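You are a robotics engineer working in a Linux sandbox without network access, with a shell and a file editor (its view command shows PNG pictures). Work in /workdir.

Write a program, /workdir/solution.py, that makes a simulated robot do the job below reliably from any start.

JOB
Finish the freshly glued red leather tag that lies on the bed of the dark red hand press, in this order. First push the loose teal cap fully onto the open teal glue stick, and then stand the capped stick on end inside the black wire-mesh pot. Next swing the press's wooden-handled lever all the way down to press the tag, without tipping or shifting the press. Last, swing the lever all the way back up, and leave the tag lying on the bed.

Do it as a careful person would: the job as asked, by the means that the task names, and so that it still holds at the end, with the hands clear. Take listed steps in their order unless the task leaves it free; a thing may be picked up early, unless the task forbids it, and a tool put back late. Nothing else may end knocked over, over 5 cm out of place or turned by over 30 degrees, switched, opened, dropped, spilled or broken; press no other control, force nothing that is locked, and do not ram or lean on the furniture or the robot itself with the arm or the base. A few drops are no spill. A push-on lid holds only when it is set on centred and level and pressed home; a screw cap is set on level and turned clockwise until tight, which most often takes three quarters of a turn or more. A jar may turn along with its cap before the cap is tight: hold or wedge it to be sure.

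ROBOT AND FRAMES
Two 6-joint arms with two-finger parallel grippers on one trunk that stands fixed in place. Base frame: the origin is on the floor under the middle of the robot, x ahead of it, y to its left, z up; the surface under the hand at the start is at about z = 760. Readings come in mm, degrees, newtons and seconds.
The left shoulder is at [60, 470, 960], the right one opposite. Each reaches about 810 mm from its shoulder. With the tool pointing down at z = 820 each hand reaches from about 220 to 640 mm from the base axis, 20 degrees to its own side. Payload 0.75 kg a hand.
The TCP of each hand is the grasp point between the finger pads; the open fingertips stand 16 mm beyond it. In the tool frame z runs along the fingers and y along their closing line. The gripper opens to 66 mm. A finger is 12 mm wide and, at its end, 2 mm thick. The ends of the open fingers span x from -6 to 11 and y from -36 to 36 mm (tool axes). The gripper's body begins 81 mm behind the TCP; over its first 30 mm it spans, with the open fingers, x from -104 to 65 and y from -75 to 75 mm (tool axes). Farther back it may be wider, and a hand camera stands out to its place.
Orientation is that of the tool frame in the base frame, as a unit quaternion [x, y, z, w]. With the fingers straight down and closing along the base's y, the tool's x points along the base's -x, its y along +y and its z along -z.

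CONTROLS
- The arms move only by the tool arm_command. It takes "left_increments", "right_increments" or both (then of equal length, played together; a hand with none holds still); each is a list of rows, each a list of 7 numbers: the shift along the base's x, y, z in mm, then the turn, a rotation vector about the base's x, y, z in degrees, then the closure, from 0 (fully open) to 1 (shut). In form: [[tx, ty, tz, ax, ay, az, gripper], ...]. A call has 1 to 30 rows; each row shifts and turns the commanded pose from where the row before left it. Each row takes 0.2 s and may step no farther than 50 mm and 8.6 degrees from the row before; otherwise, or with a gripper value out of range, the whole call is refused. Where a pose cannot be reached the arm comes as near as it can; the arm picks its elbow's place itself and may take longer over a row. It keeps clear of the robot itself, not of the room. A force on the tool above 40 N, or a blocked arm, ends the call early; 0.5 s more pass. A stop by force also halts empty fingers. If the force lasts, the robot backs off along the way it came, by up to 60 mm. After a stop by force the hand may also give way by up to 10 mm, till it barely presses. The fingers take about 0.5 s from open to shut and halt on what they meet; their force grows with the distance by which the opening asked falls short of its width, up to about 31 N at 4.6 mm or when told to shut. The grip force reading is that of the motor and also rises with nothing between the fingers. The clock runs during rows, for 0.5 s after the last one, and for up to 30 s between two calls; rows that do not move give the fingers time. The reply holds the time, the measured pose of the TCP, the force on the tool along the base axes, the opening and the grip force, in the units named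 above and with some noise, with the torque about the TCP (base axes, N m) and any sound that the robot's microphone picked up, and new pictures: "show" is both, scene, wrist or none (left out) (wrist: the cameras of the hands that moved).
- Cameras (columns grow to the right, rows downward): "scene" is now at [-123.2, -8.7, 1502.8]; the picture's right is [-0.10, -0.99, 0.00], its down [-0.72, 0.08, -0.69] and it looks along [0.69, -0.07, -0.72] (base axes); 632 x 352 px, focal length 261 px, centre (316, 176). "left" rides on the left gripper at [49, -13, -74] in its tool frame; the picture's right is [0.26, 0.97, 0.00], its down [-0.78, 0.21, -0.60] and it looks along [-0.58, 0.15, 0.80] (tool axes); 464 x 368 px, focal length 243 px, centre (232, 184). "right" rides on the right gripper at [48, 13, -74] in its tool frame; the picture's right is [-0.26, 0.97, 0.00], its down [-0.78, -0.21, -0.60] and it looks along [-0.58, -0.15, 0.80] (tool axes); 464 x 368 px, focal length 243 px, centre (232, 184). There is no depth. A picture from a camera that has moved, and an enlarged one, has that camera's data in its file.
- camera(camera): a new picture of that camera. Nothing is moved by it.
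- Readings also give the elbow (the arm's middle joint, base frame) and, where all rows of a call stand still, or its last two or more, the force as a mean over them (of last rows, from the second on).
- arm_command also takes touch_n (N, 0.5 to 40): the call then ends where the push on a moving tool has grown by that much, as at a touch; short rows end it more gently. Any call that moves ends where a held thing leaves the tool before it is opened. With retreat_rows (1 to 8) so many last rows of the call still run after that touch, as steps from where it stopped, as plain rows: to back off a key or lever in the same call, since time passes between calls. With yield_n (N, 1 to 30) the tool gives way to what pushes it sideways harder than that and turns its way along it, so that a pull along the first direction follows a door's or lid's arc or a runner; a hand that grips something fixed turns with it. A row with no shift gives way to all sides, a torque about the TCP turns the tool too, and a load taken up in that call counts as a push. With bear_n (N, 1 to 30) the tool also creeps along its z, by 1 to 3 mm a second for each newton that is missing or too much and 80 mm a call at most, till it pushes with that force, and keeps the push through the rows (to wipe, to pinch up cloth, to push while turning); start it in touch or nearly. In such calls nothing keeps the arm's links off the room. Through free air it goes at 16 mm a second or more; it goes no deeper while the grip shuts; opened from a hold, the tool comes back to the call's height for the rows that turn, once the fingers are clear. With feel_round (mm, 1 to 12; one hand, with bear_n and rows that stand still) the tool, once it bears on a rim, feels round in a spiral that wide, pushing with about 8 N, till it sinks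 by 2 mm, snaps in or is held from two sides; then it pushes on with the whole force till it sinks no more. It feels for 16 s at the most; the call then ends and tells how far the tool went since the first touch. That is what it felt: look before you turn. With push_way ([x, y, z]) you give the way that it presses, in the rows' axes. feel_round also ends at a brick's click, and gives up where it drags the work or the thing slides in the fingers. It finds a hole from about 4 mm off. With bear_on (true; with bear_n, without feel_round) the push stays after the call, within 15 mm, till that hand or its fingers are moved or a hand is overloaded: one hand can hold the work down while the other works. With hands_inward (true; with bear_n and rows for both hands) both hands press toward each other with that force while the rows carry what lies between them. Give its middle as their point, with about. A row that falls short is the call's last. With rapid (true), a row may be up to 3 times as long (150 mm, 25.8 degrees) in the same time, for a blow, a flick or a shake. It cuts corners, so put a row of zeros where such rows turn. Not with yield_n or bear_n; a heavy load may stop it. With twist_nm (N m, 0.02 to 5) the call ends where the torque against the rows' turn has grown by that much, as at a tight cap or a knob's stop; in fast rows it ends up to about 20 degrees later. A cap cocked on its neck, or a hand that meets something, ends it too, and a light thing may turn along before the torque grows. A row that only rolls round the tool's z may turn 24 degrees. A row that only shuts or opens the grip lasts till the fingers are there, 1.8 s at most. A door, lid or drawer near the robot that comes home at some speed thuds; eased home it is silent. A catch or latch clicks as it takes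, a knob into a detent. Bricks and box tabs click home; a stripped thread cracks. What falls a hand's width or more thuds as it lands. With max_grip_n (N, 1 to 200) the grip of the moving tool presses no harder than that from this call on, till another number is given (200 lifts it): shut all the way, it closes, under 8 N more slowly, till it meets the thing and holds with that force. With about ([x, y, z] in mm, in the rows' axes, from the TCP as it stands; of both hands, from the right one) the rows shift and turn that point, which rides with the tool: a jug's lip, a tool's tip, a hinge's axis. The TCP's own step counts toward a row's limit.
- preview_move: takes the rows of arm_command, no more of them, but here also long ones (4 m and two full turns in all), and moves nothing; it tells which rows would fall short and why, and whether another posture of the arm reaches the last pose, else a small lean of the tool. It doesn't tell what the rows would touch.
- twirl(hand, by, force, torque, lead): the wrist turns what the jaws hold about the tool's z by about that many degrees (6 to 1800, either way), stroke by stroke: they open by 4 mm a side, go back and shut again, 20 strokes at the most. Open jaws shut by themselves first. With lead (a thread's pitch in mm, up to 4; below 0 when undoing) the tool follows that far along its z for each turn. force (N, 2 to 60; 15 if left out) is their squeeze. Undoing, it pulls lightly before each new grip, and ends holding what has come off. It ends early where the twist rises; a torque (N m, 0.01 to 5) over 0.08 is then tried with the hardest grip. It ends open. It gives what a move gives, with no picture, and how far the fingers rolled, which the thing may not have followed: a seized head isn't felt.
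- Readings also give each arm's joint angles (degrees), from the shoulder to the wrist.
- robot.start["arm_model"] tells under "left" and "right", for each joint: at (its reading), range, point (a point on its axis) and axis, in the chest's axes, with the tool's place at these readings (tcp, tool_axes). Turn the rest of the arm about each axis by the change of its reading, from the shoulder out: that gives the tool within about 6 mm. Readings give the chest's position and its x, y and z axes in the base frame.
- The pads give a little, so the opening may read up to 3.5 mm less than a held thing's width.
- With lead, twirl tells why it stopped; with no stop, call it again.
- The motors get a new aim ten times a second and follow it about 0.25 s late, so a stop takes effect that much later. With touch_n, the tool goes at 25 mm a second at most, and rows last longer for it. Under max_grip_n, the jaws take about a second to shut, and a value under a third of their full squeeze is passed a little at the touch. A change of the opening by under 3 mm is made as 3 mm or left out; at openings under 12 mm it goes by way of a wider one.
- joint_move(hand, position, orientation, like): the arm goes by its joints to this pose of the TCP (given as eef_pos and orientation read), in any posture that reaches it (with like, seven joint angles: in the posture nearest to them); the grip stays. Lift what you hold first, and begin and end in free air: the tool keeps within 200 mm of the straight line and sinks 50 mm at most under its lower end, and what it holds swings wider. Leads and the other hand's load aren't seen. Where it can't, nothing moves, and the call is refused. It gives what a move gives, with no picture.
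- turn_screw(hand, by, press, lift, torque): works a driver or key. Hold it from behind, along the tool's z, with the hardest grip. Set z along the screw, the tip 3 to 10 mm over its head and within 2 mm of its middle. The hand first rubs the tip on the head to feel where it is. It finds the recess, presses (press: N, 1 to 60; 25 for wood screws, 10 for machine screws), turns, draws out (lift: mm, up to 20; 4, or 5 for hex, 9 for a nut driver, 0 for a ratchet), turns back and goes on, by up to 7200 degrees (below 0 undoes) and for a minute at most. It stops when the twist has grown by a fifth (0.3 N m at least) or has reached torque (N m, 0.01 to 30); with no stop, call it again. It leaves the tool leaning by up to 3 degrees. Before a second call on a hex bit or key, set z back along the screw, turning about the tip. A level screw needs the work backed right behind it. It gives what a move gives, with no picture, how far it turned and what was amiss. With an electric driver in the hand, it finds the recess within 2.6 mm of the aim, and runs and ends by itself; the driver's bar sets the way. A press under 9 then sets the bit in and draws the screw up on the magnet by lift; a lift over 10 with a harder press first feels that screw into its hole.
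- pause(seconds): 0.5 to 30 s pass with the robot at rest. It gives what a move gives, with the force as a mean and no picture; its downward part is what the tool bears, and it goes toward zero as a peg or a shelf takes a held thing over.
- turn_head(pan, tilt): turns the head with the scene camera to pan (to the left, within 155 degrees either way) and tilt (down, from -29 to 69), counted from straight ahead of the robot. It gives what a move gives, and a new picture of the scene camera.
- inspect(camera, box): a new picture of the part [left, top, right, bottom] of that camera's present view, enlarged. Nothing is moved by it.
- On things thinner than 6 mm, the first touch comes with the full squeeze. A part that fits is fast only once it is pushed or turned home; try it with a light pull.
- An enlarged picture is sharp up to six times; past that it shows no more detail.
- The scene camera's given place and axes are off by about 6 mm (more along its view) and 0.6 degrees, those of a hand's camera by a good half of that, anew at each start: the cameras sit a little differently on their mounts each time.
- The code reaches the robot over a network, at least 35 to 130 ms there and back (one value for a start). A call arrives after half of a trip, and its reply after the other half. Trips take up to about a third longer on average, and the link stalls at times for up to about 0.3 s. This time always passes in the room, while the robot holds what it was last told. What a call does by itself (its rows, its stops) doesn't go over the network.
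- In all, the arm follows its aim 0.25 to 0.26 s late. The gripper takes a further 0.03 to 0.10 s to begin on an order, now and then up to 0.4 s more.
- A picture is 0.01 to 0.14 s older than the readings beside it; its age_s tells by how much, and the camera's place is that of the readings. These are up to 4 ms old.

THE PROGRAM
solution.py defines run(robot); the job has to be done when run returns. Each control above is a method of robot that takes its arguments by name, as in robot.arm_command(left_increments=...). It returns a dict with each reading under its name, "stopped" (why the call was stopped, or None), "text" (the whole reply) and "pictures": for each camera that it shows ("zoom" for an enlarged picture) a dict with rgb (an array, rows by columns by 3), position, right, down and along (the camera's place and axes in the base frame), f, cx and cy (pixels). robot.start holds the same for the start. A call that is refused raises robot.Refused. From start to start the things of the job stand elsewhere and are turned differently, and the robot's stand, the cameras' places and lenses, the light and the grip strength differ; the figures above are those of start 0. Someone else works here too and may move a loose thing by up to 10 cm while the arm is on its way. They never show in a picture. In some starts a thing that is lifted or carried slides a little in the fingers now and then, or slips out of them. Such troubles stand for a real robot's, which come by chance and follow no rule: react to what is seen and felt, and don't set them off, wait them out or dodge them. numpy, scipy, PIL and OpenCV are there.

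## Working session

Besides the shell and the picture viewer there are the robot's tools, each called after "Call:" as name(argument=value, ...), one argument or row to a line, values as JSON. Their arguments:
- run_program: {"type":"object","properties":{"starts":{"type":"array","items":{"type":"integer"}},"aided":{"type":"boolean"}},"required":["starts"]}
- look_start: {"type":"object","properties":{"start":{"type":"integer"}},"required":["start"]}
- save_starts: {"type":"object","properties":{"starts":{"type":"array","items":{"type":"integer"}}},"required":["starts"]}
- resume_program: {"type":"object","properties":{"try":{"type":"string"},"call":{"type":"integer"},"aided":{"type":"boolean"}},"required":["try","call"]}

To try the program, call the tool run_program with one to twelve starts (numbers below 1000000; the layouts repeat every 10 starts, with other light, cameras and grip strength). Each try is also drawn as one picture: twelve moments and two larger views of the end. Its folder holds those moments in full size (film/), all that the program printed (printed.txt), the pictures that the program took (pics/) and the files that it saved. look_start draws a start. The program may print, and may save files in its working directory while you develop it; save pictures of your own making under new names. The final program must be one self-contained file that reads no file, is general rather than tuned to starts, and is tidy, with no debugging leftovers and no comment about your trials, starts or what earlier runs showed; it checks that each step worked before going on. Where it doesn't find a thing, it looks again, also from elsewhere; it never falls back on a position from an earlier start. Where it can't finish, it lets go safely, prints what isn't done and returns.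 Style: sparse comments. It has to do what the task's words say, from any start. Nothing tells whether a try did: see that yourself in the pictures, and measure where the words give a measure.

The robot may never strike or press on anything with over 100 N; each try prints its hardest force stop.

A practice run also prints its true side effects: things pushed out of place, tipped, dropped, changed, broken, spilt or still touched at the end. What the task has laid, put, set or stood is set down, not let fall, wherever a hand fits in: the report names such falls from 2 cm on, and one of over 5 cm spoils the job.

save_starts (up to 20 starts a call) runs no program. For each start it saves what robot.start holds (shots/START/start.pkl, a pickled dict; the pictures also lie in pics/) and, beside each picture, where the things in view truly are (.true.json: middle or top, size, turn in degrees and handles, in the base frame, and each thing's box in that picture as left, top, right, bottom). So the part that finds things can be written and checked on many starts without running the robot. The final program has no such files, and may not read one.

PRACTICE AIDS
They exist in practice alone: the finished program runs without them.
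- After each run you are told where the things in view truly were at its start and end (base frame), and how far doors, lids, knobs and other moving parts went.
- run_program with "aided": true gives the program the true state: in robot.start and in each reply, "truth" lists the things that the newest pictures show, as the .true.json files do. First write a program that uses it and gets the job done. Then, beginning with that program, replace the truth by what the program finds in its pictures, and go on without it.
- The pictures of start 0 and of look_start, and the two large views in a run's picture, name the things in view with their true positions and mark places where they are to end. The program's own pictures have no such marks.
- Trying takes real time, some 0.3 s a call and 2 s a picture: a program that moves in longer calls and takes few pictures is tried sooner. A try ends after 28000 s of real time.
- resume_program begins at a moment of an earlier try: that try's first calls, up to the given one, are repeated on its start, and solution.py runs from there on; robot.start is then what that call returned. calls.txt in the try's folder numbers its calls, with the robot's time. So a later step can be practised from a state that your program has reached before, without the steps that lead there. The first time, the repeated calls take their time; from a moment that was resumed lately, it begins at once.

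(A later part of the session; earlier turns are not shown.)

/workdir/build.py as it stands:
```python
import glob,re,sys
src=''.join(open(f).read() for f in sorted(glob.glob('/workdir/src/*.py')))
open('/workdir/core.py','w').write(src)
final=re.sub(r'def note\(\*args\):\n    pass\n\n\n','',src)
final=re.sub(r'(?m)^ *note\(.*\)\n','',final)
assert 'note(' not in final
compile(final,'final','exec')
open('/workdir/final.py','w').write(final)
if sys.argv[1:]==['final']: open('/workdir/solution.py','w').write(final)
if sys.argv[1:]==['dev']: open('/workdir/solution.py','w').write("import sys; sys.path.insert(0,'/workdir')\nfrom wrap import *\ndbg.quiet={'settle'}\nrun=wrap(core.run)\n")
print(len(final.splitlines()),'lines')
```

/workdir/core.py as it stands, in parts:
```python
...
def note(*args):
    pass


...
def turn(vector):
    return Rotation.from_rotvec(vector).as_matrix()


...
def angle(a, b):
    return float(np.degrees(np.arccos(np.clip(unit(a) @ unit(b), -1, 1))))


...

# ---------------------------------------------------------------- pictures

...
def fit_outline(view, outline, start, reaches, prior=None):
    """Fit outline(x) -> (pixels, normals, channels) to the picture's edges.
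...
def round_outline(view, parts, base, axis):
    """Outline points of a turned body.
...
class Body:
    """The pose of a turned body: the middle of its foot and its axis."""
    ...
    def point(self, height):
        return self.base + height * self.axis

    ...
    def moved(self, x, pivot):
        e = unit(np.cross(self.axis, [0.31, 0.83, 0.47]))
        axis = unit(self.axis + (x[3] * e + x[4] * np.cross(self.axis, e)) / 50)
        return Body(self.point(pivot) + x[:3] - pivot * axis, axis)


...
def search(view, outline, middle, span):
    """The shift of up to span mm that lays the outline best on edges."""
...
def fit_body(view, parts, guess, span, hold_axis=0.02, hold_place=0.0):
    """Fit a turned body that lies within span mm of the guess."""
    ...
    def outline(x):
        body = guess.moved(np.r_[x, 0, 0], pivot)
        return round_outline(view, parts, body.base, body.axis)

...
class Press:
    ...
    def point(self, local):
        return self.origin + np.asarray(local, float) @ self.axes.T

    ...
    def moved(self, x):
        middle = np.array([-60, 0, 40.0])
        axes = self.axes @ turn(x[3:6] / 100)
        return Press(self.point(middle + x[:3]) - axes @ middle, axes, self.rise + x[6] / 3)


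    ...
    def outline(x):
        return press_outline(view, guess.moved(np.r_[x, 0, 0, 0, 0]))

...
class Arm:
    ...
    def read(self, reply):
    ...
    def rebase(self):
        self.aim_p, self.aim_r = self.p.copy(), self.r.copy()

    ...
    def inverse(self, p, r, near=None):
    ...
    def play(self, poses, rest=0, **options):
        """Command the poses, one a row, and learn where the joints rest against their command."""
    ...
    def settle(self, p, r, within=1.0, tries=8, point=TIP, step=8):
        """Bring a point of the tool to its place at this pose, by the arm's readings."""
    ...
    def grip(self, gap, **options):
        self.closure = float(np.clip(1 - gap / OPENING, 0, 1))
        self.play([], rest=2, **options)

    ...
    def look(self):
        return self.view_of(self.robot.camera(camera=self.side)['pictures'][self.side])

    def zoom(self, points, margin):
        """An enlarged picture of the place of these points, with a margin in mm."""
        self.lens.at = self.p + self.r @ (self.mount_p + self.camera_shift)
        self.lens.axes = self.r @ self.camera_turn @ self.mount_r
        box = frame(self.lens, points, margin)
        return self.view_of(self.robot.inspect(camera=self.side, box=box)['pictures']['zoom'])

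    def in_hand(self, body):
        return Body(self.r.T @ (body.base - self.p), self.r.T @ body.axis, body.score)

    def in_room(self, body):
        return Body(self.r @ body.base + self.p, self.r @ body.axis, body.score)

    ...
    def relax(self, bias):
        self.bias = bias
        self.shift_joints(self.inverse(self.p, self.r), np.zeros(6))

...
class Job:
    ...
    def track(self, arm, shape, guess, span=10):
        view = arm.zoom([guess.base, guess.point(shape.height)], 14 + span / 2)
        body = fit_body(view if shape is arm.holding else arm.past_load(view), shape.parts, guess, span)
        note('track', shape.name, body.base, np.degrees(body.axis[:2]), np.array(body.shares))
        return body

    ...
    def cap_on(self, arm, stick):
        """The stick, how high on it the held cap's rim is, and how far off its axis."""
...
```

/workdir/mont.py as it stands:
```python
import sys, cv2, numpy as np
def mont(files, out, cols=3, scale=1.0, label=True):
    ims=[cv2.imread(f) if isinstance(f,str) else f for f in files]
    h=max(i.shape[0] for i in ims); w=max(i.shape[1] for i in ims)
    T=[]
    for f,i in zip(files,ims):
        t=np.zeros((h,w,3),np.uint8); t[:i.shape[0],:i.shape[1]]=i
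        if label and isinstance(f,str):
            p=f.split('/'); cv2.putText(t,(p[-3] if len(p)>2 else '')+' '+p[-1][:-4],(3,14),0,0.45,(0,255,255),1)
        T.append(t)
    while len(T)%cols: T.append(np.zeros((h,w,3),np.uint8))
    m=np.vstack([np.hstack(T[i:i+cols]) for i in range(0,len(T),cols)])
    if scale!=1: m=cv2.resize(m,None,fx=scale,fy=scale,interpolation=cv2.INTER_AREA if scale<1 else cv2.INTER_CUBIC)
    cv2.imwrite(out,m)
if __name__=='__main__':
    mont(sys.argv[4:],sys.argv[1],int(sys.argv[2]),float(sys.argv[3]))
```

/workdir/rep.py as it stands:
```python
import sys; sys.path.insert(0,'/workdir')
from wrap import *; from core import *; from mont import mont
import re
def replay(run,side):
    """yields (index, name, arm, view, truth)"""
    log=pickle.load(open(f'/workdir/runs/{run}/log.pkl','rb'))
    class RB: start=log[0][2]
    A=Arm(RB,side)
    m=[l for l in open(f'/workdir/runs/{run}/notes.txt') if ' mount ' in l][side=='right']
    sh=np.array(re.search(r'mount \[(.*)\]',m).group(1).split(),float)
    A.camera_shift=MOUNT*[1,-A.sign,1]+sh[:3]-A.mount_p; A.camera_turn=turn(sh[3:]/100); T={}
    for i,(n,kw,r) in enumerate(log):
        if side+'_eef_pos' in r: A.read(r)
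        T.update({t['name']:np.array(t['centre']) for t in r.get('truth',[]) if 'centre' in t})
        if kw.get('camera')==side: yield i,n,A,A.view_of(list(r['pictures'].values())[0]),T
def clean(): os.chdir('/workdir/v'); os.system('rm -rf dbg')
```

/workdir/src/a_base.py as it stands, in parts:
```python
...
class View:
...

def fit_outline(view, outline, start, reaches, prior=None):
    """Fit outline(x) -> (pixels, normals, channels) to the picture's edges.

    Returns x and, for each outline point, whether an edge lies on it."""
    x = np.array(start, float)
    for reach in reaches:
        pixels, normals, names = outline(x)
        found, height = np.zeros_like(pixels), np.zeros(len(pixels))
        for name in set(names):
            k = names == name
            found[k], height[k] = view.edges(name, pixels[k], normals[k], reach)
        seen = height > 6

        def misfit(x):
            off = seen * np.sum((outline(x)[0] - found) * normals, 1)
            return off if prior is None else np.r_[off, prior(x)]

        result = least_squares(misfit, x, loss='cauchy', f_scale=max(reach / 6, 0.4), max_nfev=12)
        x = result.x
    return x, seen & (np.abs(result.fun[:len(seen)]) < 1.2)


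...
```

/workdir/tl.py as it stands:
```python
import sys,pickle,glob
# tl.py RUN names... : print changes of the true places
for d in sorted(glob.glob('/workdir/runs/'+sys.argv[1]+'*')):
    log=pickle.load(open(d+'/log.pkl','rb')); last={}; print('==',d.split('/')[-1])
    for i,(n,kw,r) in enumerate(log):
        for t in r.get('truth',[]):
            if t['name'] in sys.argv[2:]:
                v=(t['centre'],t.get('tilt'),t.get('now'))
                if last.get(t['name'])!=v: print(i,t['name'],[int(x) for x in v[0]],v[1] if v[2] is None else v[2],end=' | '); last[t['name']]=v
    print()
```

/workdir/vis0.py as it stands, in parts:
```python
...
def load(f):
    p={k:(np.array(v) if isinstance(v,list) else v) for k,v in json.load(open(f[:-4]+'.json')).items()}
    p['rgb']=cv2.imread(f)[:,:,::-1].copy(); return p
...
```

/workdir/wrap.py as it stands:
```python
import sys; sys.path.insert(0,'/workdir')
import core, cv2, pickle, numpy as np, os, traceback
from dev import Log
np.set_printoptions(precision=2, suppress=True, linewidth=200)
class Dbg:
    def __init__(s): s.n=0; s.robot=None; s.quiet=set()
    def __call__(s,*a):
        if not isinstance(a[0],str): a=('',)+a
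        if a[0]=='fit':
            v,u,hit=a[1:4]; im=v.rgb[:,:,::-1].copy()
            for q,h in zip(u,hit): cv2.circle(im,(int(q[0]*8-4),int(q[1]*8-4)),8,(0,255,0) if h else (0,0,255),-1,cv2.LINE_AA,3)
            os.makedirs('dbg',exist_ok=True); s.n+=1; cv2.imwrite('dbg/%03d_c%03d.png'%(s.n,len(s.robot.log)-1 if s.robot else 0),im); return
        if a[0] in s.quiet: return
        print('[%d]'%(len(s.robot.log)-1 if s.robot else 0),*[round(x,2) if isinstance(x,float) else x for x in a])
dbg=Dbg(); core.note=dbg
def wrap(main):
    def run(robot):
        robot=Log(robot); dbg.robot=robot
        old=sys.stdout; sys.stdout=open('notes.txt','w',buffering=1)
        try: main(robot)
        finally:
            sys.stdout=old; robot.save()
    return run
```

```bash
cd /workdir
cat > res.py <<'E'
from rep import *
def resume(robot,run,call):
    """Job with the calibration and commanded poses of an earlier run at this call"""
    log=pickle.load(open(f'/workdir/runs/{run}/log.pkl','rb'))
    class RB: start=log[0][2]
    j=Job(RB); j.robot=robot
    ms=[l for l in open(f'/workdir/runs/{run}/notes.txt') if ' mount ' in l]
    for A,m in zip(j.arms,ms):
        sh=np.array(re.search(r'mount \[(.*)\]',m).group(1).split(),float)
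        A.camera_shift=MOUNT*[1,-A.sign,1]+sh[:3]-A.mount_p; A.camera_turn=turn(sh[3:]/100); A.robot=robot
        for n,kw,r in log[1:call+1]:
            if A.side+'_eef_pos' in r: A.read(r)
            for row in kw.get(A.side+'_increments',[]):
                A.aim_p=A.aim_p+row[:3]; A.aim_r=turn(np.radians(row[3:6]))@A.aim_r; A.closure=row[6]
            if A.side+'_increments' in kw and r['stopped']: A.rebase()
        A.bias=A.inverse(A.aim_p,A.aim_r)-A.inverse(A.p,A.r)
    return j
E
cat > solution.py <<'E'
import sys; sys.path.insert(0,'/workdir')
from res import *
dbg.quiet={'settle','track'}
def main(robot):
    j=resume(robot,'021_start20',115); arm=j.arms[1]
    arm.bias=np.radians([0.25,0.1,-2.4,-0.9,0,0])*[1,1,1,1,0,0]+arm.bias*[0,0,0,0,1,1]
    stick=Body([469.6,-75.7,758.8],[0.025,0.053,1])
    arm.holding=CAP; arm.held=arm.in_hand(Body(stick.point(77.7),stick.axis)); arm.look()
    arm.held=arm.in_hand(j.track(arm,CAP,arm.in_room(arm.held),10)); stick=j.track(arm,OPEN,stick,10)
    r=arm.r
    for k in range(9):
        for i in range(6):
            stick,h,off=j.cap_on(arm,stick)
            if 67.5<h<72: break
            arm.settle(stick.point(70)-r@arm.held.base,r,0.7,1,arm.held.base)
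        arm.grip(24); arm.play([],rest=2)
        view=arm.zoom([stick.base,stick.point(100)],12)
        cap=max((fit_body(view,CAP.parts,Body(stick.point(z),stick.axis),3) for z in (61,66)),key=lambda b:b.score)
        st=fit_body(view,BAND+KNOB,stick,3); hh=(cap.base-st.base)@st.axis
        note('DROP',h,off,'->',hh,(cap.base-st.point(hh))[:2],angle(cap.axis,st.axis),cap.score,st.score)
        stick=st
        tip=arm.tip(); arm.settle(arm.p+(cap.point(6.5)-tip),r,1.0,3)
        cap=j.track(arm,CAP,cap,4)
        arm.held=arm.in_hand(cap); arm.grip(0)
        stick,h,off=j.cap_on(arm,stick)
        r=arm.r
        arm.settle(stick.point(70)-r@arm.held.base,r,0.7,1,arm.held.base)
run=wrap(main)
E
```

```text
(no output)
```

Call:
resume_program(
  try="runs/021_start20",
  call=115,
)

```text
start 20: the program crashed; ended at 125 s after 6 calls; force stops 0; side effects: glue stick/cap is still touched; picture: runs/022_start20/film.png
truly, at the start (base frame, mm): glue stick middle [470.0, -64.0, 797.0], turned 147.0 degrees; tool pot middle [571.0, -29.0, 809.0], turned 40.0 degrees; press lever middle [491.0, 100.0, 902.0], turned to -48.0 degrees (shut -48.0, open 1.0); glue cap middle [430.0, -150.0, 770.0], turned -90.0 degrees; red leather blank middle [498.0, 100.0, 791.0], turned -90.0 degrees; embossing press middle [467.0, 100.0, 792.0], turned -90.0 degrees; torn envelope middle [547.0, -190.0, 782.0], turned -90.0 degrees; purple gem jar middle [542.0, -247.0, 782.0], turned -90.0 degrees; topaz gem jar middle [562.0, -247.0, 782.0], turned -90.0 degrees; amber gem jar middle [582.0, -247.0, 782.0], turned -90.0 degrees; ribbon slide middle [557.0, -302.0, 763.0], turned -90.0 degrees; mauve gem jar middle [602.0, -247.0, 782.0],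 turned -90.0 degrees; gold star snap box middle [557.0, -355.0, 773.0], turned -91.0 degrees; bead organiser middle [601.0, -300.0, 787.0], turned -90.0 degrees; gilding wax lid middle [600.0, 330.0, 778.0], turned -90.0 degrees; seed bead bag middle [634.0, -188.0, 788.0], turned -90.0 degrees
truly, at the end (base frame, mm): glue stick middle [470.0, -64.0, 797.0], turned 147.0 degrees; tool pot middle [571.0, -29.0, 809.0], turned 40.0 degrees; press lever middle [491.0, 100.0, 902.0], turned to -48.0 degrees (shut -48.0, open 1.0); glue cap middle [470.0, -64.0, 841.0], turned -84.0 degrees; torn envelope middle [547.0, -190.0, 782.0], turned -90.0 degrees; red leather blank middle [498.0, 100.0, 791.0], turned -90.0 degrees; embossing press middle [467.0, 100.0, 792.0], turned -90.0 degrees; leaf charm packet middle [625.0, -189.0, 768.0], turned -90.0 degrees; seed bead bag middle [634.0, -188.0, 788.0], turned -90.0 degrees; bead organiser middle [601.0, -300.0, 787.0], turned -90.0 degrees; gold star snap box middle [557.0, -355.0, 773.0], turned -91.0 degrees; teal eyelet setter middle [743.0, -226.0, 858.0], turned 99.0 degrees; bronze flower snap box middle [633.0, -355.0, 773.0], turned -90.0 degrees; yellow eyelet setter middle [715.0, -338.0, 840.0], turned -90.0 degrees; organiser lid middle [751.0, -301.0, 854.0], turned to 144.1 degrees (shut 0.0, open 144.0); pewter flower snap box middle [605.0, -412.0, 773.0], turned -90.0 degrees
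truly, parts that move: press lever turns from -48 (shut) to 1 (open) degrees: -48 at the start, -48 to -48 on the way, -48 at the end; organiser lid turns from 0 (shut) to 144 (open) degrees: 144.1 at the start, 144.1 to 144.1 on the way, 144.1 at the end
Traceback (most recent call last):
  File "/workdir/wrap.py", line 20, in run
    try: main(robot)
         ~~~~^^^^^^^
  File "solution.py", line 13, in main
    stick,h,off=j.cap_on(arm,stick)
                ~~~~~~~~^^^^^^^^^^^
  File "/workdir/core.py", line 1082, in cap_on
    raise Trouble('the stick is not under the cap')
core.Trouble: the stick is not under the cap
```

```bash
cd /workdir && cat runs/022_start20/notes.txt; ls runs/022_start20/dbg; python3 mont.py v/a.png 3 1 runs/022_start20/dbg/00[2-6]*.png runs/021_start20/dbg/022_c038.png
```

```text
[4] rel 77.45 [-0.3  -0.03] 0.26 0.86 0.96 [1.44 3.03] 3.9
[6] rel 71.15 [-0.35  0.59] 1.12 0.11 0.96 [1.44 3.03] -0.5
001_c002.png
002_c003.png
003_c004.png
004_c004.png
005_c006.png
006_c006.png
```

View /workdir/v/a.png

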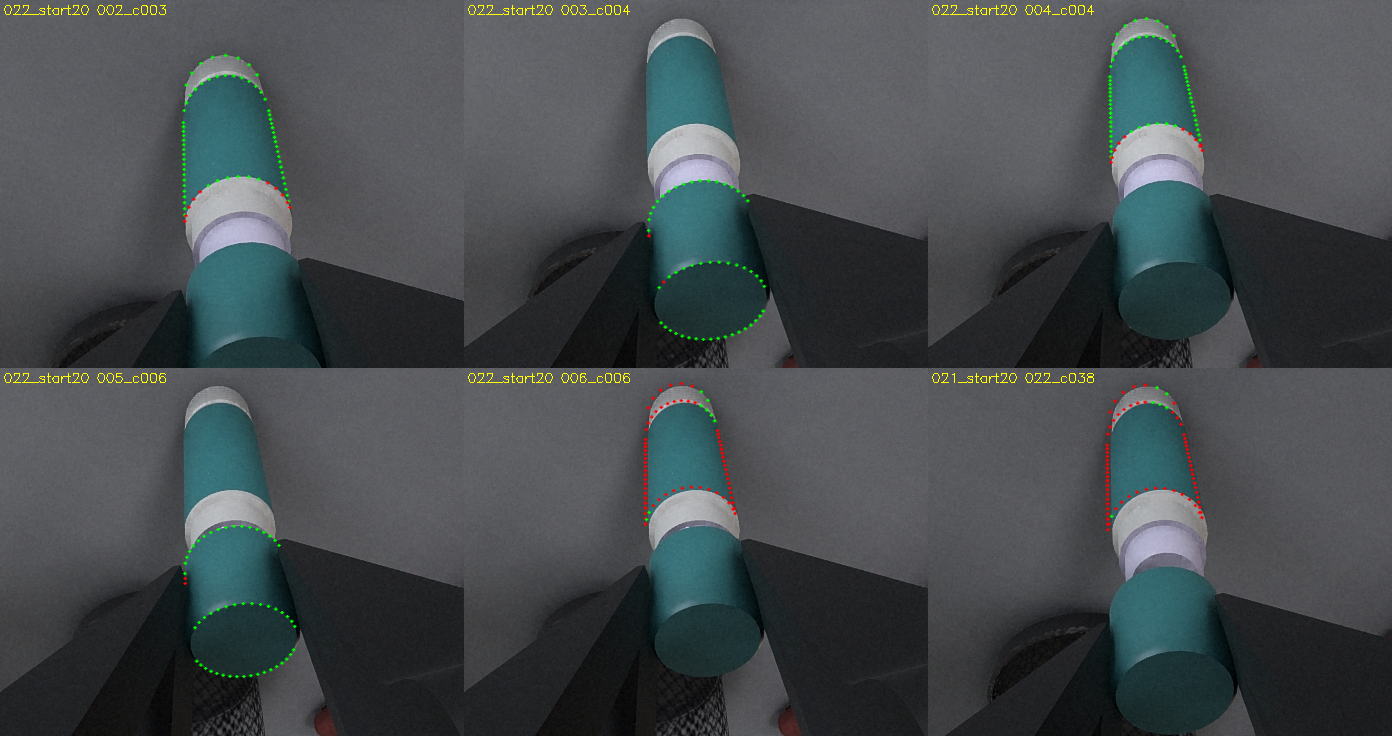

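```bash
cd /workdir && python3 - <<'E'
s=open('src/a_base.py').read()
s=s.replace('''        def misfit(x):
            off = seen * np.sum((outline(x)[0] - found) * normals, 1)
            return off if prior is None else np.r_[off, prior(x)]

        result = least_squares(misfit, x, loss='cauchy', f_scale=max(reach / 6, 0.4), max_nfev=12)
        x = result.x
''','''        def misfit(step):
            return np.r_[seen * np.sum((outline(x + step)[0] - found) * normals, 1), prior(x + step)]

        result = least_squares(misfit, np.zeros(len(x)), loss='cauchy', f_scale=max(reach / 6, 0.4), max_nfev=15)
        x = x + result.x
''').replace("reaches, prior=None)","reaches, prior)")
open('src/a_base.py','w').write(s)
E
python3 build.py
```

```text
1191 lines
```

Call:
resume_program(
  try="runs/021_start20",
  call=115,
)

```text
start 20: the program ran to its end; ended at 228 s after 138 calls; force stops 0; side effects: glue stick/cap is still touched; picture: runs/023_start20/film.png
truly, at the start (base frame, mm): glue stick middle [470.0, -64.0, 797.0], turned 147.0 degrees; tool pot middle [571.0, -29.0, 809.0], turned 40.0 degrees; press lever middle [491.0, 100.0, 902.0], turned to -48.0 degrees (shut -48.0, open 1.0); glue cap middle [430.0, -150.0, 770.0], turned -90.0 degrees; red leather blank middle [498.0, 100.0, 791.0], turned -90.0 degrees; embossing press middle [467.0, 100.0, 792.0], turned -90.0 degrees; torn envelope middle [547.0, -190.0, 782.0], turned -90.0 degrees; purple gem jar middle [542.0, -247.0, 782.0], turned -90.0 degrees; topaz gem jar middle [562.0, -247.0, 782.0], turned -90.0 degrees; amber gem jar middle [582.0, -247.0, 782.0], turned -90.0 degrees; ribbon slide middle [557.0, -302.0, 763.0], turned -90.0 degrees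; mauve gem jar middle [602.0, -247.0, 782.0], turned -90.0 degrees; gold star snap box middle [557.0, -355.0, 773.0], turned -91.0 degrees; bead organiser middle [601.0, -300.0, 787.0], turned -90.0 degrees; gilding wax lid middle [600.0, 330.0, 778.0], turned -90.0 degrees; seed bead bag middle [634.0, -188.0, 788.0], turned -90.0 degrees
truly, at the end (base frame, mm): glue stick middle [468.0, -66.0, 797.0], turned 149.0 degrees; tool pot middle [571.0, -29.0, 809.0], turned 40.0 degrees; press lever middle [491.0, 100.0, 902.0], turned to -48.0 degrees (shut -48.0, open 1.0); glue cap middle [468.0, -67.0, 835.0], turned -80.0 degrees; torn envelope middle [547.0, -190.0, 782.0], turned -90.0 degrees; red leather blank middle [498.0, 100.0, 791.0], turned -90.0 degrees; embossing press middle [467.0, 100.0, 792.0], turned -90.0 degrees; leaf charm packet middle [625.0, -189.0, 768.0], turned -90.0 degrees; seed bead bag middle [634.0, -188.0, 788.0], turned -90.0 degrees; bead organiser middle [601.0, -300.0, 787.0], turned -90.0 degrees; gold star snap box middle [557.0, -355.0, 773.0], turned -91.0 degrees; teal eyelet setter middle [743.0, -226.0, 858.0], turned 99.0 degrees; bronze flower snap box middle [633.0, -355.0, 773.0], turned -90.0 degrees; yellow eyelet setter middle [715.0, -338.0, 840.0], turned -90.0 degrees; organiser lid middle [751.0, -301.0, 854.0], turned to 144.1 degrees (shut 0.0, open 144.0); microfibre cloth middle [387.0, 483.0, 763.0], its own corners [[265.0, 609.0, 763.0], [260.0, 370.0, 764.0], [502.0, 363.0, 763.0], [506.0, 602.0, 763.0]], 100% lying open
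truly, parts that move: press lever turns from -48 (shut) to 1 (open) degrees: -48 at the start, -48 to -48 on the way, -48 at the end; organiser lid turns from 0 (shut) to 144 (open) degrees: 144.1 at the start, 144.1 to 144.1 on the way, 144.1 at the end
```

```bash
cd /workdir; grep -E "DROP|rel" runs/023_start20/notes.txt | cut -c1-100
```

```text
[4] rel 77.43 [-0.28 -0.04] 0.28 0.86 0.96 [1.42 3.03] 3.9
[6] rel 70.68 [-0.82 -0.43] 1.08 0.86 0.96 [1.37 3.01] -0.6
[9] DROP 70.68 0.93 -> 65.22 [-0.17 -0.11] 8.8 0.97 0.86
[14] rel 62.43 [-0.05  0.07] 7.02 0.91 1.0 [-0.18  3.21] 4.56
[16] rel 61.46 [-0.02  0.04] 2.88 0.94 1.0 [-2.55  0.45] -3.6
[18] rel 65.03 [-0.13 -0.03] 2.33 0.82 1.0 [-3.16  0.28] -8.7
[20] rel 69.14 [-1.09 -0.51] 3.11 0.8 1.0 [-2.31  0.72] -9.0
[23] DROP 69.14 1.2 -> 64.87 [-0.04 -0.07] 8.46 0.96 0.88
[29] rel 64.99 [-0.05 -0.05] 8.84 0.89 1.0 [2.37 2.46] 0.29
[31] rel 64.61 [-0.04 -0.06] 5.22 0.89 1.0 [0.08 0.88] -4.8
[33] rel 65.74 [-0.12 -0.18] 7.13 0.86 0.98 [1.57 1.18] -7.4
[35] rel 67.27 [ 0.01 -0.59] 7.71 0.86 1.0 [1.58 2.06] -8.6
[37] rel 72.16 [1.06 0.57] 9.34 0.86 0.98 [2.09 3.43] -8.3
[39] rel 72.58 [0.97 0.57] 9.74 0.86 1.0 [2.17 3.74] 2.7
[41] rel 72.28 [0.53 0.23] 8.13 0.86 0.98 [1.33 3.02] -0.5
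[45] DROP 72.28 0.58 -> 65.64 [-0.38 -0.22] 10.37 0.91 0.86
[51] rel 65.5 [-0.38 -0.23] 10.28 0.86 0.98 [1.48 3.05] 1.36
[53] rel 67.11 [-0.36 -0.16] 10.65 0.86 0.98 [1.27 3.03] -5.3
[55] rel 67.6 [-0.21 -0.03] 10.43 0.86 0.98 [1.4  3.18] -6.2
[58] DROP 67.6 0.21 -> 65.32 [-0.29 -0.2 ] 10.02 0.96 0.86
[64] rel 64.0 [-0.33 -0.3 ] 6.92 0.88 0.95 [2.27 4.13] 1.35
[66] rel 65.28 [-0.24 -0.19] 6.93 0.86 0.91 [2.2  4.36] -7.8
[68] rel 66.59 [-0.09  0.26] 7.09 0.86 0.94 [2.18 4.16] -7.9
[70] rel 68.79 [0.26 0.23] 7.07 0.86 0.93 [2.04 4.45] -7.2
[73] DROP 68.79 0.35 -> 60.55 [-0.32 -0.22] 1.15 0.99 0.83
[79] rel 60.74 [-0.41 -0.26] 1.43 1.0 0.98 [1.16 2.91] -0.95
[81] rel 68.46 [-0.05 -0.12] 0.84 0.86 1.0 [1.34 3.  ] -5.3
[84] DROP 68.46 0.12 -> 64.79 [-0.03 -0.07] 7.5 0.97 0.86
[90] rel 64.42 [-0.04 -0.02] 7.34 0.89 0.98 [1.11 3.1 ] 2.64
[92] rel 64.8 [-0.01  0.01] 6.09 0.87 1.0 [0.36 2.35] -5.5
[94] rel 65.31 [-0.1 -0.1] 3.37 0.85 0.98 [-1.25  0.89] -8.7
[96] rel 75.71 [0.79 0.93] 8.26 0.86 1.0 [1.32 3.02] -2.7
[98] rel 75.69 [0.81 0.12] 8.16 0.86 0.96 [1.3  3.02] 2.9
[100] rel 71.58 [0.1  1.24] 7.5 0.86 0.96 [1.31 3.09] 0.0
[103] DROP 71.58 1.25 -> 65.05 [-0.28 -0.22] 10.23 0.94 0.86
[109] rel 64.67 [-0.45 -0.31] 10.47 0.86 0.98 [1.17 2.77] 4.24
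[111] rel 64.48 [-0.44 -0.27] 10.13 0.86 0.98 [1.32 3.14] -5.4
[113] rel 68.9 [-0.1   0.14] 9.02 0.86 0.96 [2.24 4.25] -7.3
[116] DROP 68.9 0.17 -> 64.74 [-0.25 -0.17] 9.42 0.96 0.83
[122] rel 64.75 [-0.32 -0.25] 9.36 0.87 0.95 [1.44 2.92] 1.83
[124] rel 66.16 [-0.29  0.05] 8.56 0.86 0.91 [1.9  3.54] -4.2
[126] rel 66.75 [-0.01  0.  ] 8.89 0.83 0.92 [1.48 3.55] -8.0
[128] rel 69.4 [0.25 0.29] 8.26 0.83 0.95 [1.77 3.93] -5.9
[131] DROP 69.4 0.38 -> 58.49 [-0.57 -0.37] 0.14 1.0 0.91
[137] rel 60.68 [-0.34 -0.12] 1.33 0.98 0.98 [1.04 3.18] -0.71
```

```bash
cd /workdir && cat > v/t3.py <<'E'
import re,glob,numpy as np,cv2
ims=[]
for d in sorted(glob.glob('runs/021*')):
    L=open(d+'/notes.txt').read().splitlines(); im=np.full((400,400,3),255,np.uint8); hd=None
    for k in (50,100,150): cv2.circle(im,(200,200),k,(200,200,200),1)
    n=0
    for a,b in zip(L,L[1:]):
        m=re.search(r'hold right 12 \[.*, (.*)\]',a)
        if m: hd=np.radians(float(m.group(1)))
        m=re.search(r'rel (\S+) \[(.*?)\] (\S+) (\S+)',a); p=re.search(r'push (\S+)',b)
        if m and p and float(m.group(4))>0.6:
            h=float(m.group(1)); o=np.array(m.group(2).split(),float); o=np.array([[np.cos(hd),np.sin(hd)],[-np.sin(hd),np.cos(hd)]])@o
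            col=(0,160,0) if 61.5<h<65.3 else (255,0,0) if h<=61.5 else (0,0,255) if h<67.2 else (0,200,255) if h<72.5 else None
            if col: cv2.circle(im,(int(200+100*o[0]),int(200-100*o[1])),3,col,-1); n+=1
    cv2.putText(im,d[-7:],(5,15),0,0.5,(0,0,0))
    if n: ims.append(im)
from mont import mont
mont(ims,'v/a.png',3)
E
python3 v/t3.py
```

```text
(no output)
```

View /workdir/v/a.png

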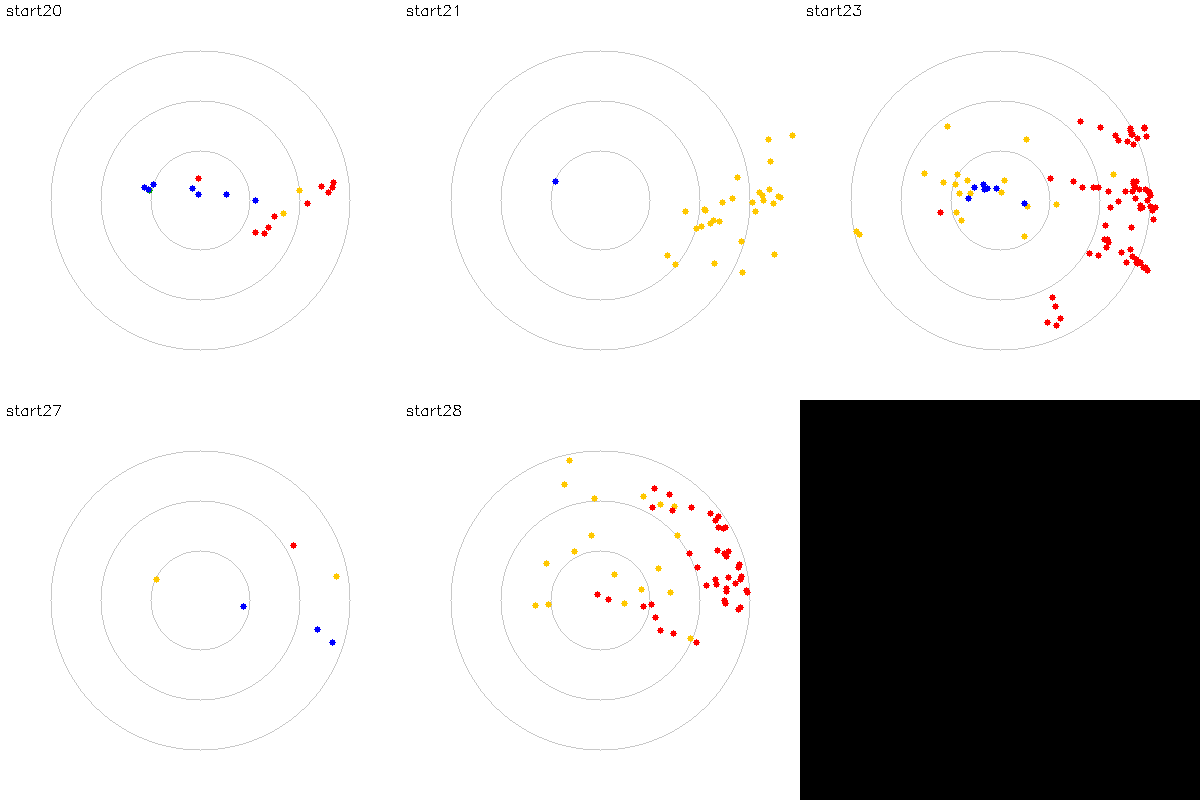

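```bash
cd /workdir
cat > solution.py <<'E'
import sys; sys.path.insert(0,'/workdir')
from res import *
dbg.quiet={'settle','track'}
def main(robot):
    j=resume(robot,'021_start20',115); arm=j.arms[1]
    arm.bias=np.radians([0.25,0.1,-2.4,-0.9,0,0])*[1,1,1,1,0,0]+arm.bias*[0,0,0,0,1,1]
    stick=Body([469.6,-75.7,758.8],[0.025,0.053,1])
    arm.holding=CAP; arm.held=arm.in_hand(Body(stick.point(77.7),stick.axis)); arm.look()
    arm.held=arm.in_hand(j.track(arm,CAP,arm.in_room(arm.held),10)); stick=j.track(arm,OPEN,stick,10)
    r=arm.r; bias=arm.bias
    for k,rad in enumerate((2,3,2,4,1.5,3)):
        for i in range(6):
            stick,h,off=j.cap_on(arm,stick)
            if 67.5<h<72: break
            arm.settle(stick.point(70)-r@arm.held.base,r,0.7,1,arm.held.base)
        arm.play([],rest=3,bear_n=8,feel_round=rad,push_way=[float(v) for v in -stick.axis])
        note('FEEL',rad,arm.reply['stopped'],[l for l in arm.reply['text'].splitlines() if not l.startswith(('left_','right_','chest','head'))],arm.sounds)
        arm.rebase(); arm.bias=bias*0
        stick,h,off=j.cap_on(arm,stick)
        if 'snap' in arm.sounds: break
        arm.relax(bias)
        arm.settle(stick.point(70)-r@arm.held.base,r,0.7,1,arm.held.base)
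run=wrap(main)
E
```

```text
(no output)
```

Call:
resume_program(
  try="runs/021_start20",
  call=115,
)

```text
start 20: the program ran to its end; ended at 148 s after 15 calls; force stops 0; side effects: glue stick/cap is still touched; picture: runs/024_start20/film.png
truly, at the start (base frame, mm): glue stick middle [470.0, -64.0, 797.0], turned 147.0 degrees; tool pot middle [571.0, -29.0, 809.0], turned 40.0 degrees; press lever middle [491.0, 100.0, 902.0], turned to -48.0 degrees (shut -48.0, open 1.0); glue cap middle [430.0, -150.0, 770.0], turned -90.0 degrees; red leather blank middle [498.0, 100.0, 791.0], turned -90.0 degrees; embossing press middle [467.0, 100.0, 792.0], turned -90.0 degrees; torn envelope middle [547.0, -190.0, 782.0], turned -90.0 degrees; purple gem jar middle [542.0, -247.0, 782.0], turned -90.0 degrees; topaz gem jar middle [562.0, -247.0, 782.0], turned -90.0 degrees; amber gem jar middle [582.0, -247.0, 782.0], turned -90.0 degrees; ribbon slide middle [557.0, -302.0, 763.0], turned -90.0 degrees; mauve gem jar middle [602.0, -247.0, 782.0], turned -90.0 degrees; gold star snap box middle [557.0, -355.0, 773.0], turned -91.0 degrees; bead organiser middle [601.0, -300.0, 787.0], turned -90.0 degrees; gilding wax lid middle [600.0, 330.0, 778.0], turned -90.0 degrees; seed bead bag middle [634.0, -188.0, 788.0], turned -90.0 degrees
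truly, at the end (base frame, mm): glue stick middle [470.0, -62.0, 797.0], turned 147.0 degrees; tool pot middle [571.0, -29.0, 809.0], turned 40.0 degrees; press lever middle [491.0, 100.0, 902.0], turned to -48.0 degrees (shut -48.0, open 1.0); glue cap middle [472.0, -59.0, 829.0], turned -81.0 degrees; torn envelope middle [547.0, -190.0, 782.0], turned -90.0 degrees; red leather blank middle [498.0, 100.0, 791.0], turned -90.0 degrees; embossing press middle [467.0, 100.0, 792.0], turned -90.0 degrees; leaf charm packet middle [625.0, -189.0, 768.0], turned -90.0 degrees; seed bead bag middle [634.0, -188.0, 788.0], turned -90.0 degrees; bead organiser middle [601.0, -300.0, 787.0], turned -90.0 degrees; gold star snap box middle [557.0, -355.0, 773.0], turned -91.0 degrees; teal eyelet setter middle [743.0, -226.0, 858.0], turned 99.0 degrees; bronze flower snap box middle [633.0, -355.0, 773.0], turned -90.0 degrees; yellow eyelet setter middle [715.0, -338.0, 840.0], turned -90.0 degrees; organiser lid middle [751.0, -301.0, 854.0], turned to 144.1 degrees (shut 0.0, open 144.0); pewter flower snap box middle [605.0, -412.0, 773.0], turned -90.0 degrees
truly, parts that move: press lever turns from -48 (shut) to 1 (open) degrees: -48 at the start, -48 to -48 on the way, -48 at the end; organiser lid turns from 0 (shut) to 144 (open) degrees: 144.1 at the start, 144.1 to 144.1 on the way, 144.1 at the end
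```

```bash
cd /workdir; grep -E "FEEL|rel" runs/024_start20/notes.txt | cut -c1-500
```

```text
[4] rel 77.42 [-0.29 -0.04] 0.28 0.86 0.96 [1.41 3.03] 3.9
[6] rel 71.08 [-0.81 -0.43] 1.08 0.86 0.96 [1.39 3.02] -0.7
[7] FEEL 2 stopped in row 3 (right hand): it sank and bears again, or is held from two sides; the commanded pose is now the measured one ['clock: 135.3', "right joints allow a turn about the tool's z of: [170.0, -170.0]", 'the right tool went since the first touch: [-0.4, -0.5, -8.2]', 'stopped in row 3 (right hand): it sank and bears again, or is held from two sides; the commanded pose is now the measured one'] []
[8] rel 59.85 [-0.9  -0.62] 7.59 1.0 0.92 [1.59 3.28] 11.2
[11] rel 72.5 [0.51 0.46] 3.58 0.89 0.98 [4.05 9.15] 0.0
[13] rel 71.71 [0.36 0.57] 3.53 0.89 0.98 [4.09 9.24] 4.8
[14] FEEL 3 stopped in row 3 (right hand): it sank and bears again, or is held from two sides; the commanded pose is now the measured one ['clock: 147.4', "right joints allow a turn about the tool's z of: [170.0, -170.0]", 'the right tool went since the first touch: [-1.9, -2.9, -7.3]', 'heard: snap', 'stopped in row 3 (right hand): it sank and bears again, or is held from two sides; the commanded pose is now the measured one'] ['snap']
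[15] rel 59.75 [-0.84 -0.59] 5.38 1.0 0.96 [3.36 6.98] 11.24
```

```bash
cd /workdir
grep -vE "identify|route|press|\] pot|down" runs/021_start25/notes.txt | awk -F'[][]' '($2>=22 && $2<=32) || ($2>=250 && $2<=304)' | cut -c1-130; python3 tl.py 021_start25 'glue stick' 'glue cap' | cut -c1-1500; grep -vE "identify|route|press|\] pot|down" runs/021_start28/notes.txt | awk -F'[][]' '($2>=8 && $2<=22)' | cut -c1-130; ls runs/021_start25/dbg | sed -n 14,20p
```

```text
[25] track cap [ 480.86 -107.38  761.  ] [3.91 0.47] [0.96 1.   0.94 1.  ]
[25] grasp 0 [-2.28 -1.43 -2.08]
[27] track cap [ 480.86 -107.5   761.13] [3.94 0.44] [1.   1.   0.89 0.94]
[27] grasp 0 [ 0.12  0.3  -0.5 ]
[28] gap 18.6
[30] track cap [ 484.21 -107.81  796.08] [4.23 0.73] [0.56 1.   1.   0.92]
[32] track cap [334.32  35.04 877.95] [ 1.14 -0.38] [0.42 1.   1.   1.  ]
[254] track cap [ 473.34 -112.08  761.25] [3.9  0.58] [0.96 1.   0.89 1.  ]
[254] grasp 0 [ 0.94 -0.68  1.46]
[255] gap 18.8
[257] track cap [ 474.95 -112.18  794.96] [4.56 0.65] [0.69 1.   1.   0.92]
[259] track cap [340.02  41.33 875.73] [ 0.03 -0.  ] [0.69 1.   1.   1.  ]
[261] track open stick [365.86   8.79 720.11] [-2.39 -0.52] [0.53 0.07 0.29 0.4  0.   0.1 ]
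[295] survey open stick [ 493.87 -105.07  770.  ] [357.39  24.37 760.  ] [536.98  20.57 760.  ] [604.2  161.44 760.  ]
[295] hold right 12 [40.66661001433313, 58.97077438058201]
[297] blob [ -5.69 -16.43  -2.98] 0.29
[298] track cap [ 487.24 -121.85  771.06] [-44.21  36.37] [1.   0.72 0.67 0.61]
[299] stopped stopped in row 16 (right hand): the force on the tool passed its limit at 40 N (the readings are from after the stop
[300] track cap [ 492.73 -133.61  766.86] [-42.82  38.01] [0.64 0.73 1.   0.53]
[301] blob [  8.49 -12.22  -5.37] 0.34
[302] track cap [ 495.73 -134.07  765.7 ] [-42.69  37.95] [0.22 0.31 0.67 0.11]
[303] track cap [ 493.1  -133.83  766.51] [-41.39  39.48] [0.59 1.   1.   0.71]
[303] grasp 50 [-24.4   17.84  22.5 ]
[304] stopped stopped in row 5 (right hand): the force on the tool passed its limit at 40 N (the readings are from after the stop)
== 021_start25
0 glue stick [356, 16, 797] 0 | 0 glue cap [480, -100, 770] 0 | 28 glue cap [480, -100, 771] 0 | 29 glue cap [484, -100, 805] 0 | 30 glue cap [484, -100, 806] 0 | 31 glue cap [331, 45, 887] 3 | 36 glue cap [337, 53, 898] 5 | 37 glue cap [481, -97, 817] 1 | 38 glue cap [480, -101, 787] 2 | 39 glue cap [478, -101, 781] 1 | 40 glue cap [481, -101, 790] 1 | 41 glue cap [480, -101, 791] 1 | 42 glue cap [482, -99, 793] 1 | 43 glue cap [481, -101, 792] 0 | 44 glue cap [482, -100, 791] 0 | 45 glue cap [482, -99, 791] 0 | 46 glue cap [481, -100, 790] 0 | 47 glue cap [481, -100, 789] 0 | 49 glue cap [481, -100, 787] 0 | 50 glue cap [479, -102, 779] 0 | 51 glue cap [481, -100, 780] 1 | 52 glue cap [480, -100, 779] 0 | 53 glue cap [481, -100, 779] 0 | 54 glue cap [480, -101, 778] 0 | 55 glue cap [481, -100, 776] 0 | 56 glue cap [479, -102, 774] 0 | 57 glue cap [480, -101, 776] 0 | 58 glue cap [476, -104, 770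] 0 | 87 glue cap [474, -103, 771] 0 | 88 glue cap [476, -104, 806] 0 | 90 glue cap [337, 51, 885] 4 | 95 glue cap [333, 53, 888] 4 | 96 glue cap [473, -99, 816] 1 | 97 glue cap [474, -104, 787] 2 | 98 glue cap [473, -104, 783] 0 | 99 glue cap [472, -104, 786] 0 | 100 glue cap [475, -102, 788] 0 | 101 glue cap [472, -105, 787] 1 | 102 glue cap [473, -103, 788] 0 | 103 glue cap [473, -104, 787] 0 | 104 glue cap [473, -104, 786] 0 | 105 glue cap [473, -103, 786] 0 | 106 glue cap [474, -103, 785] 0 | 107 glue cap [473, -103, 785] 0 | 108 glue cap [473, -104, 785] 0 | 115 glue cap [473, -
[8] survey open stick [ 418.56 -146.9   760.  ] [ 341.22 -109.95  760.  ] [442.09 -43.1  760.  ] [537.05 101.74 760.  ]
[8] hold right 12 [42.02198984287901, 52.008074587616285]
[10] blob [ 4.78 -3.07  7.77] 0.26
[10] blob [-69.21  32.42  24.23] 0.67
[11] track cap [ 423.34 -149.97  767.77] [-0.91 -0.4 ] [0.21 0.11 0.28 0.44]
[12] track cap [ 349.52 -111.01  776.05] [ 1.19 -6.04] [0.96 0.06 0.94 0.28]
[19] survey open stick [ 418.56 -146.9   760.  ] [ 341.6  -109.98  760.  ] [442.02 -43.08 760.  ] [536.95 101.75 760.  ]
[19] hold right 12 [42.02198984287901, 51.968666765554985]
[21] blob [ 5.57 -3.08  6.37] 0.16
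[22] track cap [ 424.13 -149.98  766.37] [-0.69  0.28] [0.21 0.44 0.22 0.39]
014_c020.png
015_c025.png
016_c027.png
017_c030.png
018_c032.png
019_c034.png
020_c035.png
```

```bash
cd /workdir && cat > pic.py <<'E'
import sys,pickle,cv2
from mont import mont
# pic.py cols scale run:call ...
ims=[];logs={}
for a in sys.argv[3:]:
    run,c=a.split(':'); 
    if run not in logs: logs[run]=pickle.load(open(f'/workdir/runs/{run}/log.pkl','rb'))
    c=int(c)
    while not logs[run][c][2].get('pictures'): c+=1
    im=list(logs[run][c][2]['pictures'].values())[0]['rgb'][:,:,::-1].copy(); cv2.putText(im,f'{run}:{c}',(3,14),0,0.5,(0,255,255)); ims.append(im)
mont(ims,'/workdir/v/a.png',int(sys.argv[1]),float(sys.argv[2]))
E
python3 pic.py 3 0.9 021_start25:33 021_start25:34 021_start20:27 021_start20:280 021_start20:281 021_start20:282; grep -vE "identify|route|press|\] pot|down" runs/021_start25/notes.txt | awk -F'[][]' '($2>=33 && $2<=35)'; awk -F'[][]' '($2>=240 && $2<=283)' runs/021_start20/notes.txt | cut -c1-150
```

```text
[33] blob [  1.33 -17.86 -13.4 ] 0.14
[34] track open stick [356.73   5.52 756.38] [-1.1   0.45] [0.7  0.79 0.36 0.12 0.17 0.  ]
[35] track open stick [366.26  11.04 718.27] [ 2.26 -0.01] [0.38 0.21 0.43 0.25 0.33 0.1 ]
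[242] track capped stick [571.49 -31.91 870.86] [1.62 2.57] [0.97 1.   0.86 1.   0.91 0.   0.94]
[243] follow pot [564.74 -40.2  757.45] [1.65 2.39] [0. 1. 0.]
[248] track capped stick [576.75 -29.24 834.23] [1.05 2.53] [0.97 1.   0.86 1.   0.92 0.22 1.  ]
[249] follow pot [566.2  -38.3  756.25] [1.7  2.31] [0. 1. 0.]
[254] track capped stick [583.18 -24.77 791.77] [1.96 2.52] [0.97 1.   0.86 1.   0.71 0.94 1.  ]
[255] follow pot [567.29 -35.13 755.58] [2.63 1.92] [0.33 1.   0.  ]
[261] down -1.83 -1.2 1.7
[262] down -0.6 -0.74 3.0
[263] down -0.4 -0.28 3.2
[264] down -0.2 0.27 3.6
[265] down -0.1 0.24 0.0
[266] down 0.58 -0.26 2.4
[267] down 1.08 -0.36 1.7
[268] down 1.18 -0.56 2.7
[269] down 1.38 -0.66 2.9
[270] down 1.48 -0.76 2.5
[277] route 0 None 72.95
[280] press [550.71 102.06 753.52] [ 0.19  0.4  -0.01] 48.12 0.82 1.0 1.0
[280] pot [559.13 -27.63 765.76] [0.9 1.  1. ]
[281] identify [('cap', 0.75, 1), ('cap', 0.66, 0), ('cap', 0.65, 0)]
[282] identify [('open stick', 0.26, 1), ('open stick', 0.31, 0), ('open stick', 0.35, 0)]
[282] survey None [593.51 -17.32 760.  ] None [564.94 -27.81 760.  ] [544.81 101.18 760.  ]
```

View /workdir/v/a.png

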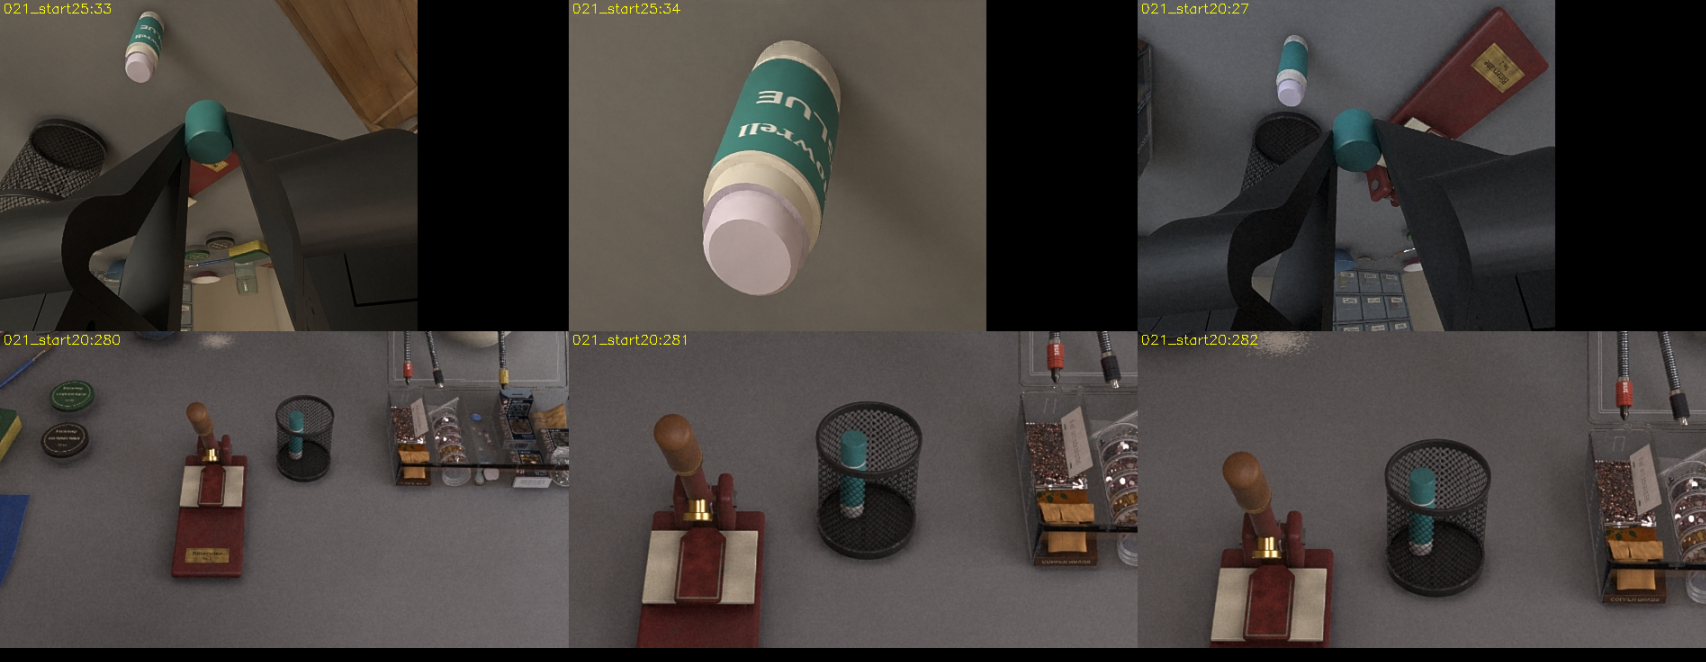

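```bash
cd /workdir && cat > v/t4.py <<'E'
from rep import *
dbg.quiet={'fit'}; core.note=lambda *a:None
for run in ('021_start20','021_start21','021_start25','021_start28'):
    N={int(m.group(1)):(np.array(m.group(2).split(),float),np.array(m.group(3).split(),float)) for m in re.finditer(r'\[(\d+)\] track open stick \[(.*?)\] \[(.*?)\]',open(f'runs/{run}/notes.txt').read())}
    k=0
    for i,n,A,v,T in replay(run,'right'):
        if i in N and k<3 and N[i][0][2]>745:
            k+=1; g=Body(N[i][0],np.r_[np.radians(N[i][1]),1])
            P=lambda x:[('side',10,15,48,40,'teal',35),('near',10,13.3,.85,14,'teal',35),('near',10+x[5],57.1+x[6],.9,24,'teal',35),('end',9.5,0.3,0.8,8,'pale',35)]
            b=fit_body(v,P(np.zeros(7)),g,4)
            def o(x): m=b.moved(x,35); return round_outline(v,P(x),m.base,m.axis)
            x,hit=fit_outline(v,o,np.zeros(7),(5,4,3,2),lambda x:x*0.02)
            print(run,i,x,round(hit.mean(),2))
E
python3 v/t4.py
```

```text
021_start20 28 [ 0.    0.01  0.04 -0.02 -0.04  1.5   2.89] 0.84
021_start20 32 [ 0.    0.    0.    0.   -0.01  0.86  1.85] 0.79
021_start20 92 [-0.01  0.01  0.03  0.02 -0.03  0.92  1.87] 0.83
021_start21 30 [ 0.47  0.15  2.67 -2.36 -1.88 -0.1  -8.3 ] 0.86
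021_start21 33 [ 0.31  0.25  3.34 -1.59 -3.49 -0.22 -8.82] 0.9
021_start21 277 [  0.5    0.18  18.14  -1.73  -1.22   0.01 -21.05] 0.66
021_start25 34 [ 0.65  0.23  2.15 -2.53 -2.18  0.05 -7.58] 0.85
021_start25 93 [ 0.6   0.19  2.16 -2.44 -1.84  0.1  -7.37] 0.8
021_start25 94 [ 0.58  0.17  2.36 -2.51 -1.88  0.07 -7.59] 0.86
021_start28 41 [ 0.01  0.    0.26 -0.16 -0.12  0.91  1.36] 0.84
021_start28 44 [ 0.35  0.32  1.11 -0.91 -1.89  0.1  -6.63] 0.7
021_start28 229 [ 0.02  0.    0.25 -0.16 -0.12  0.92  1.38] 0.81
```

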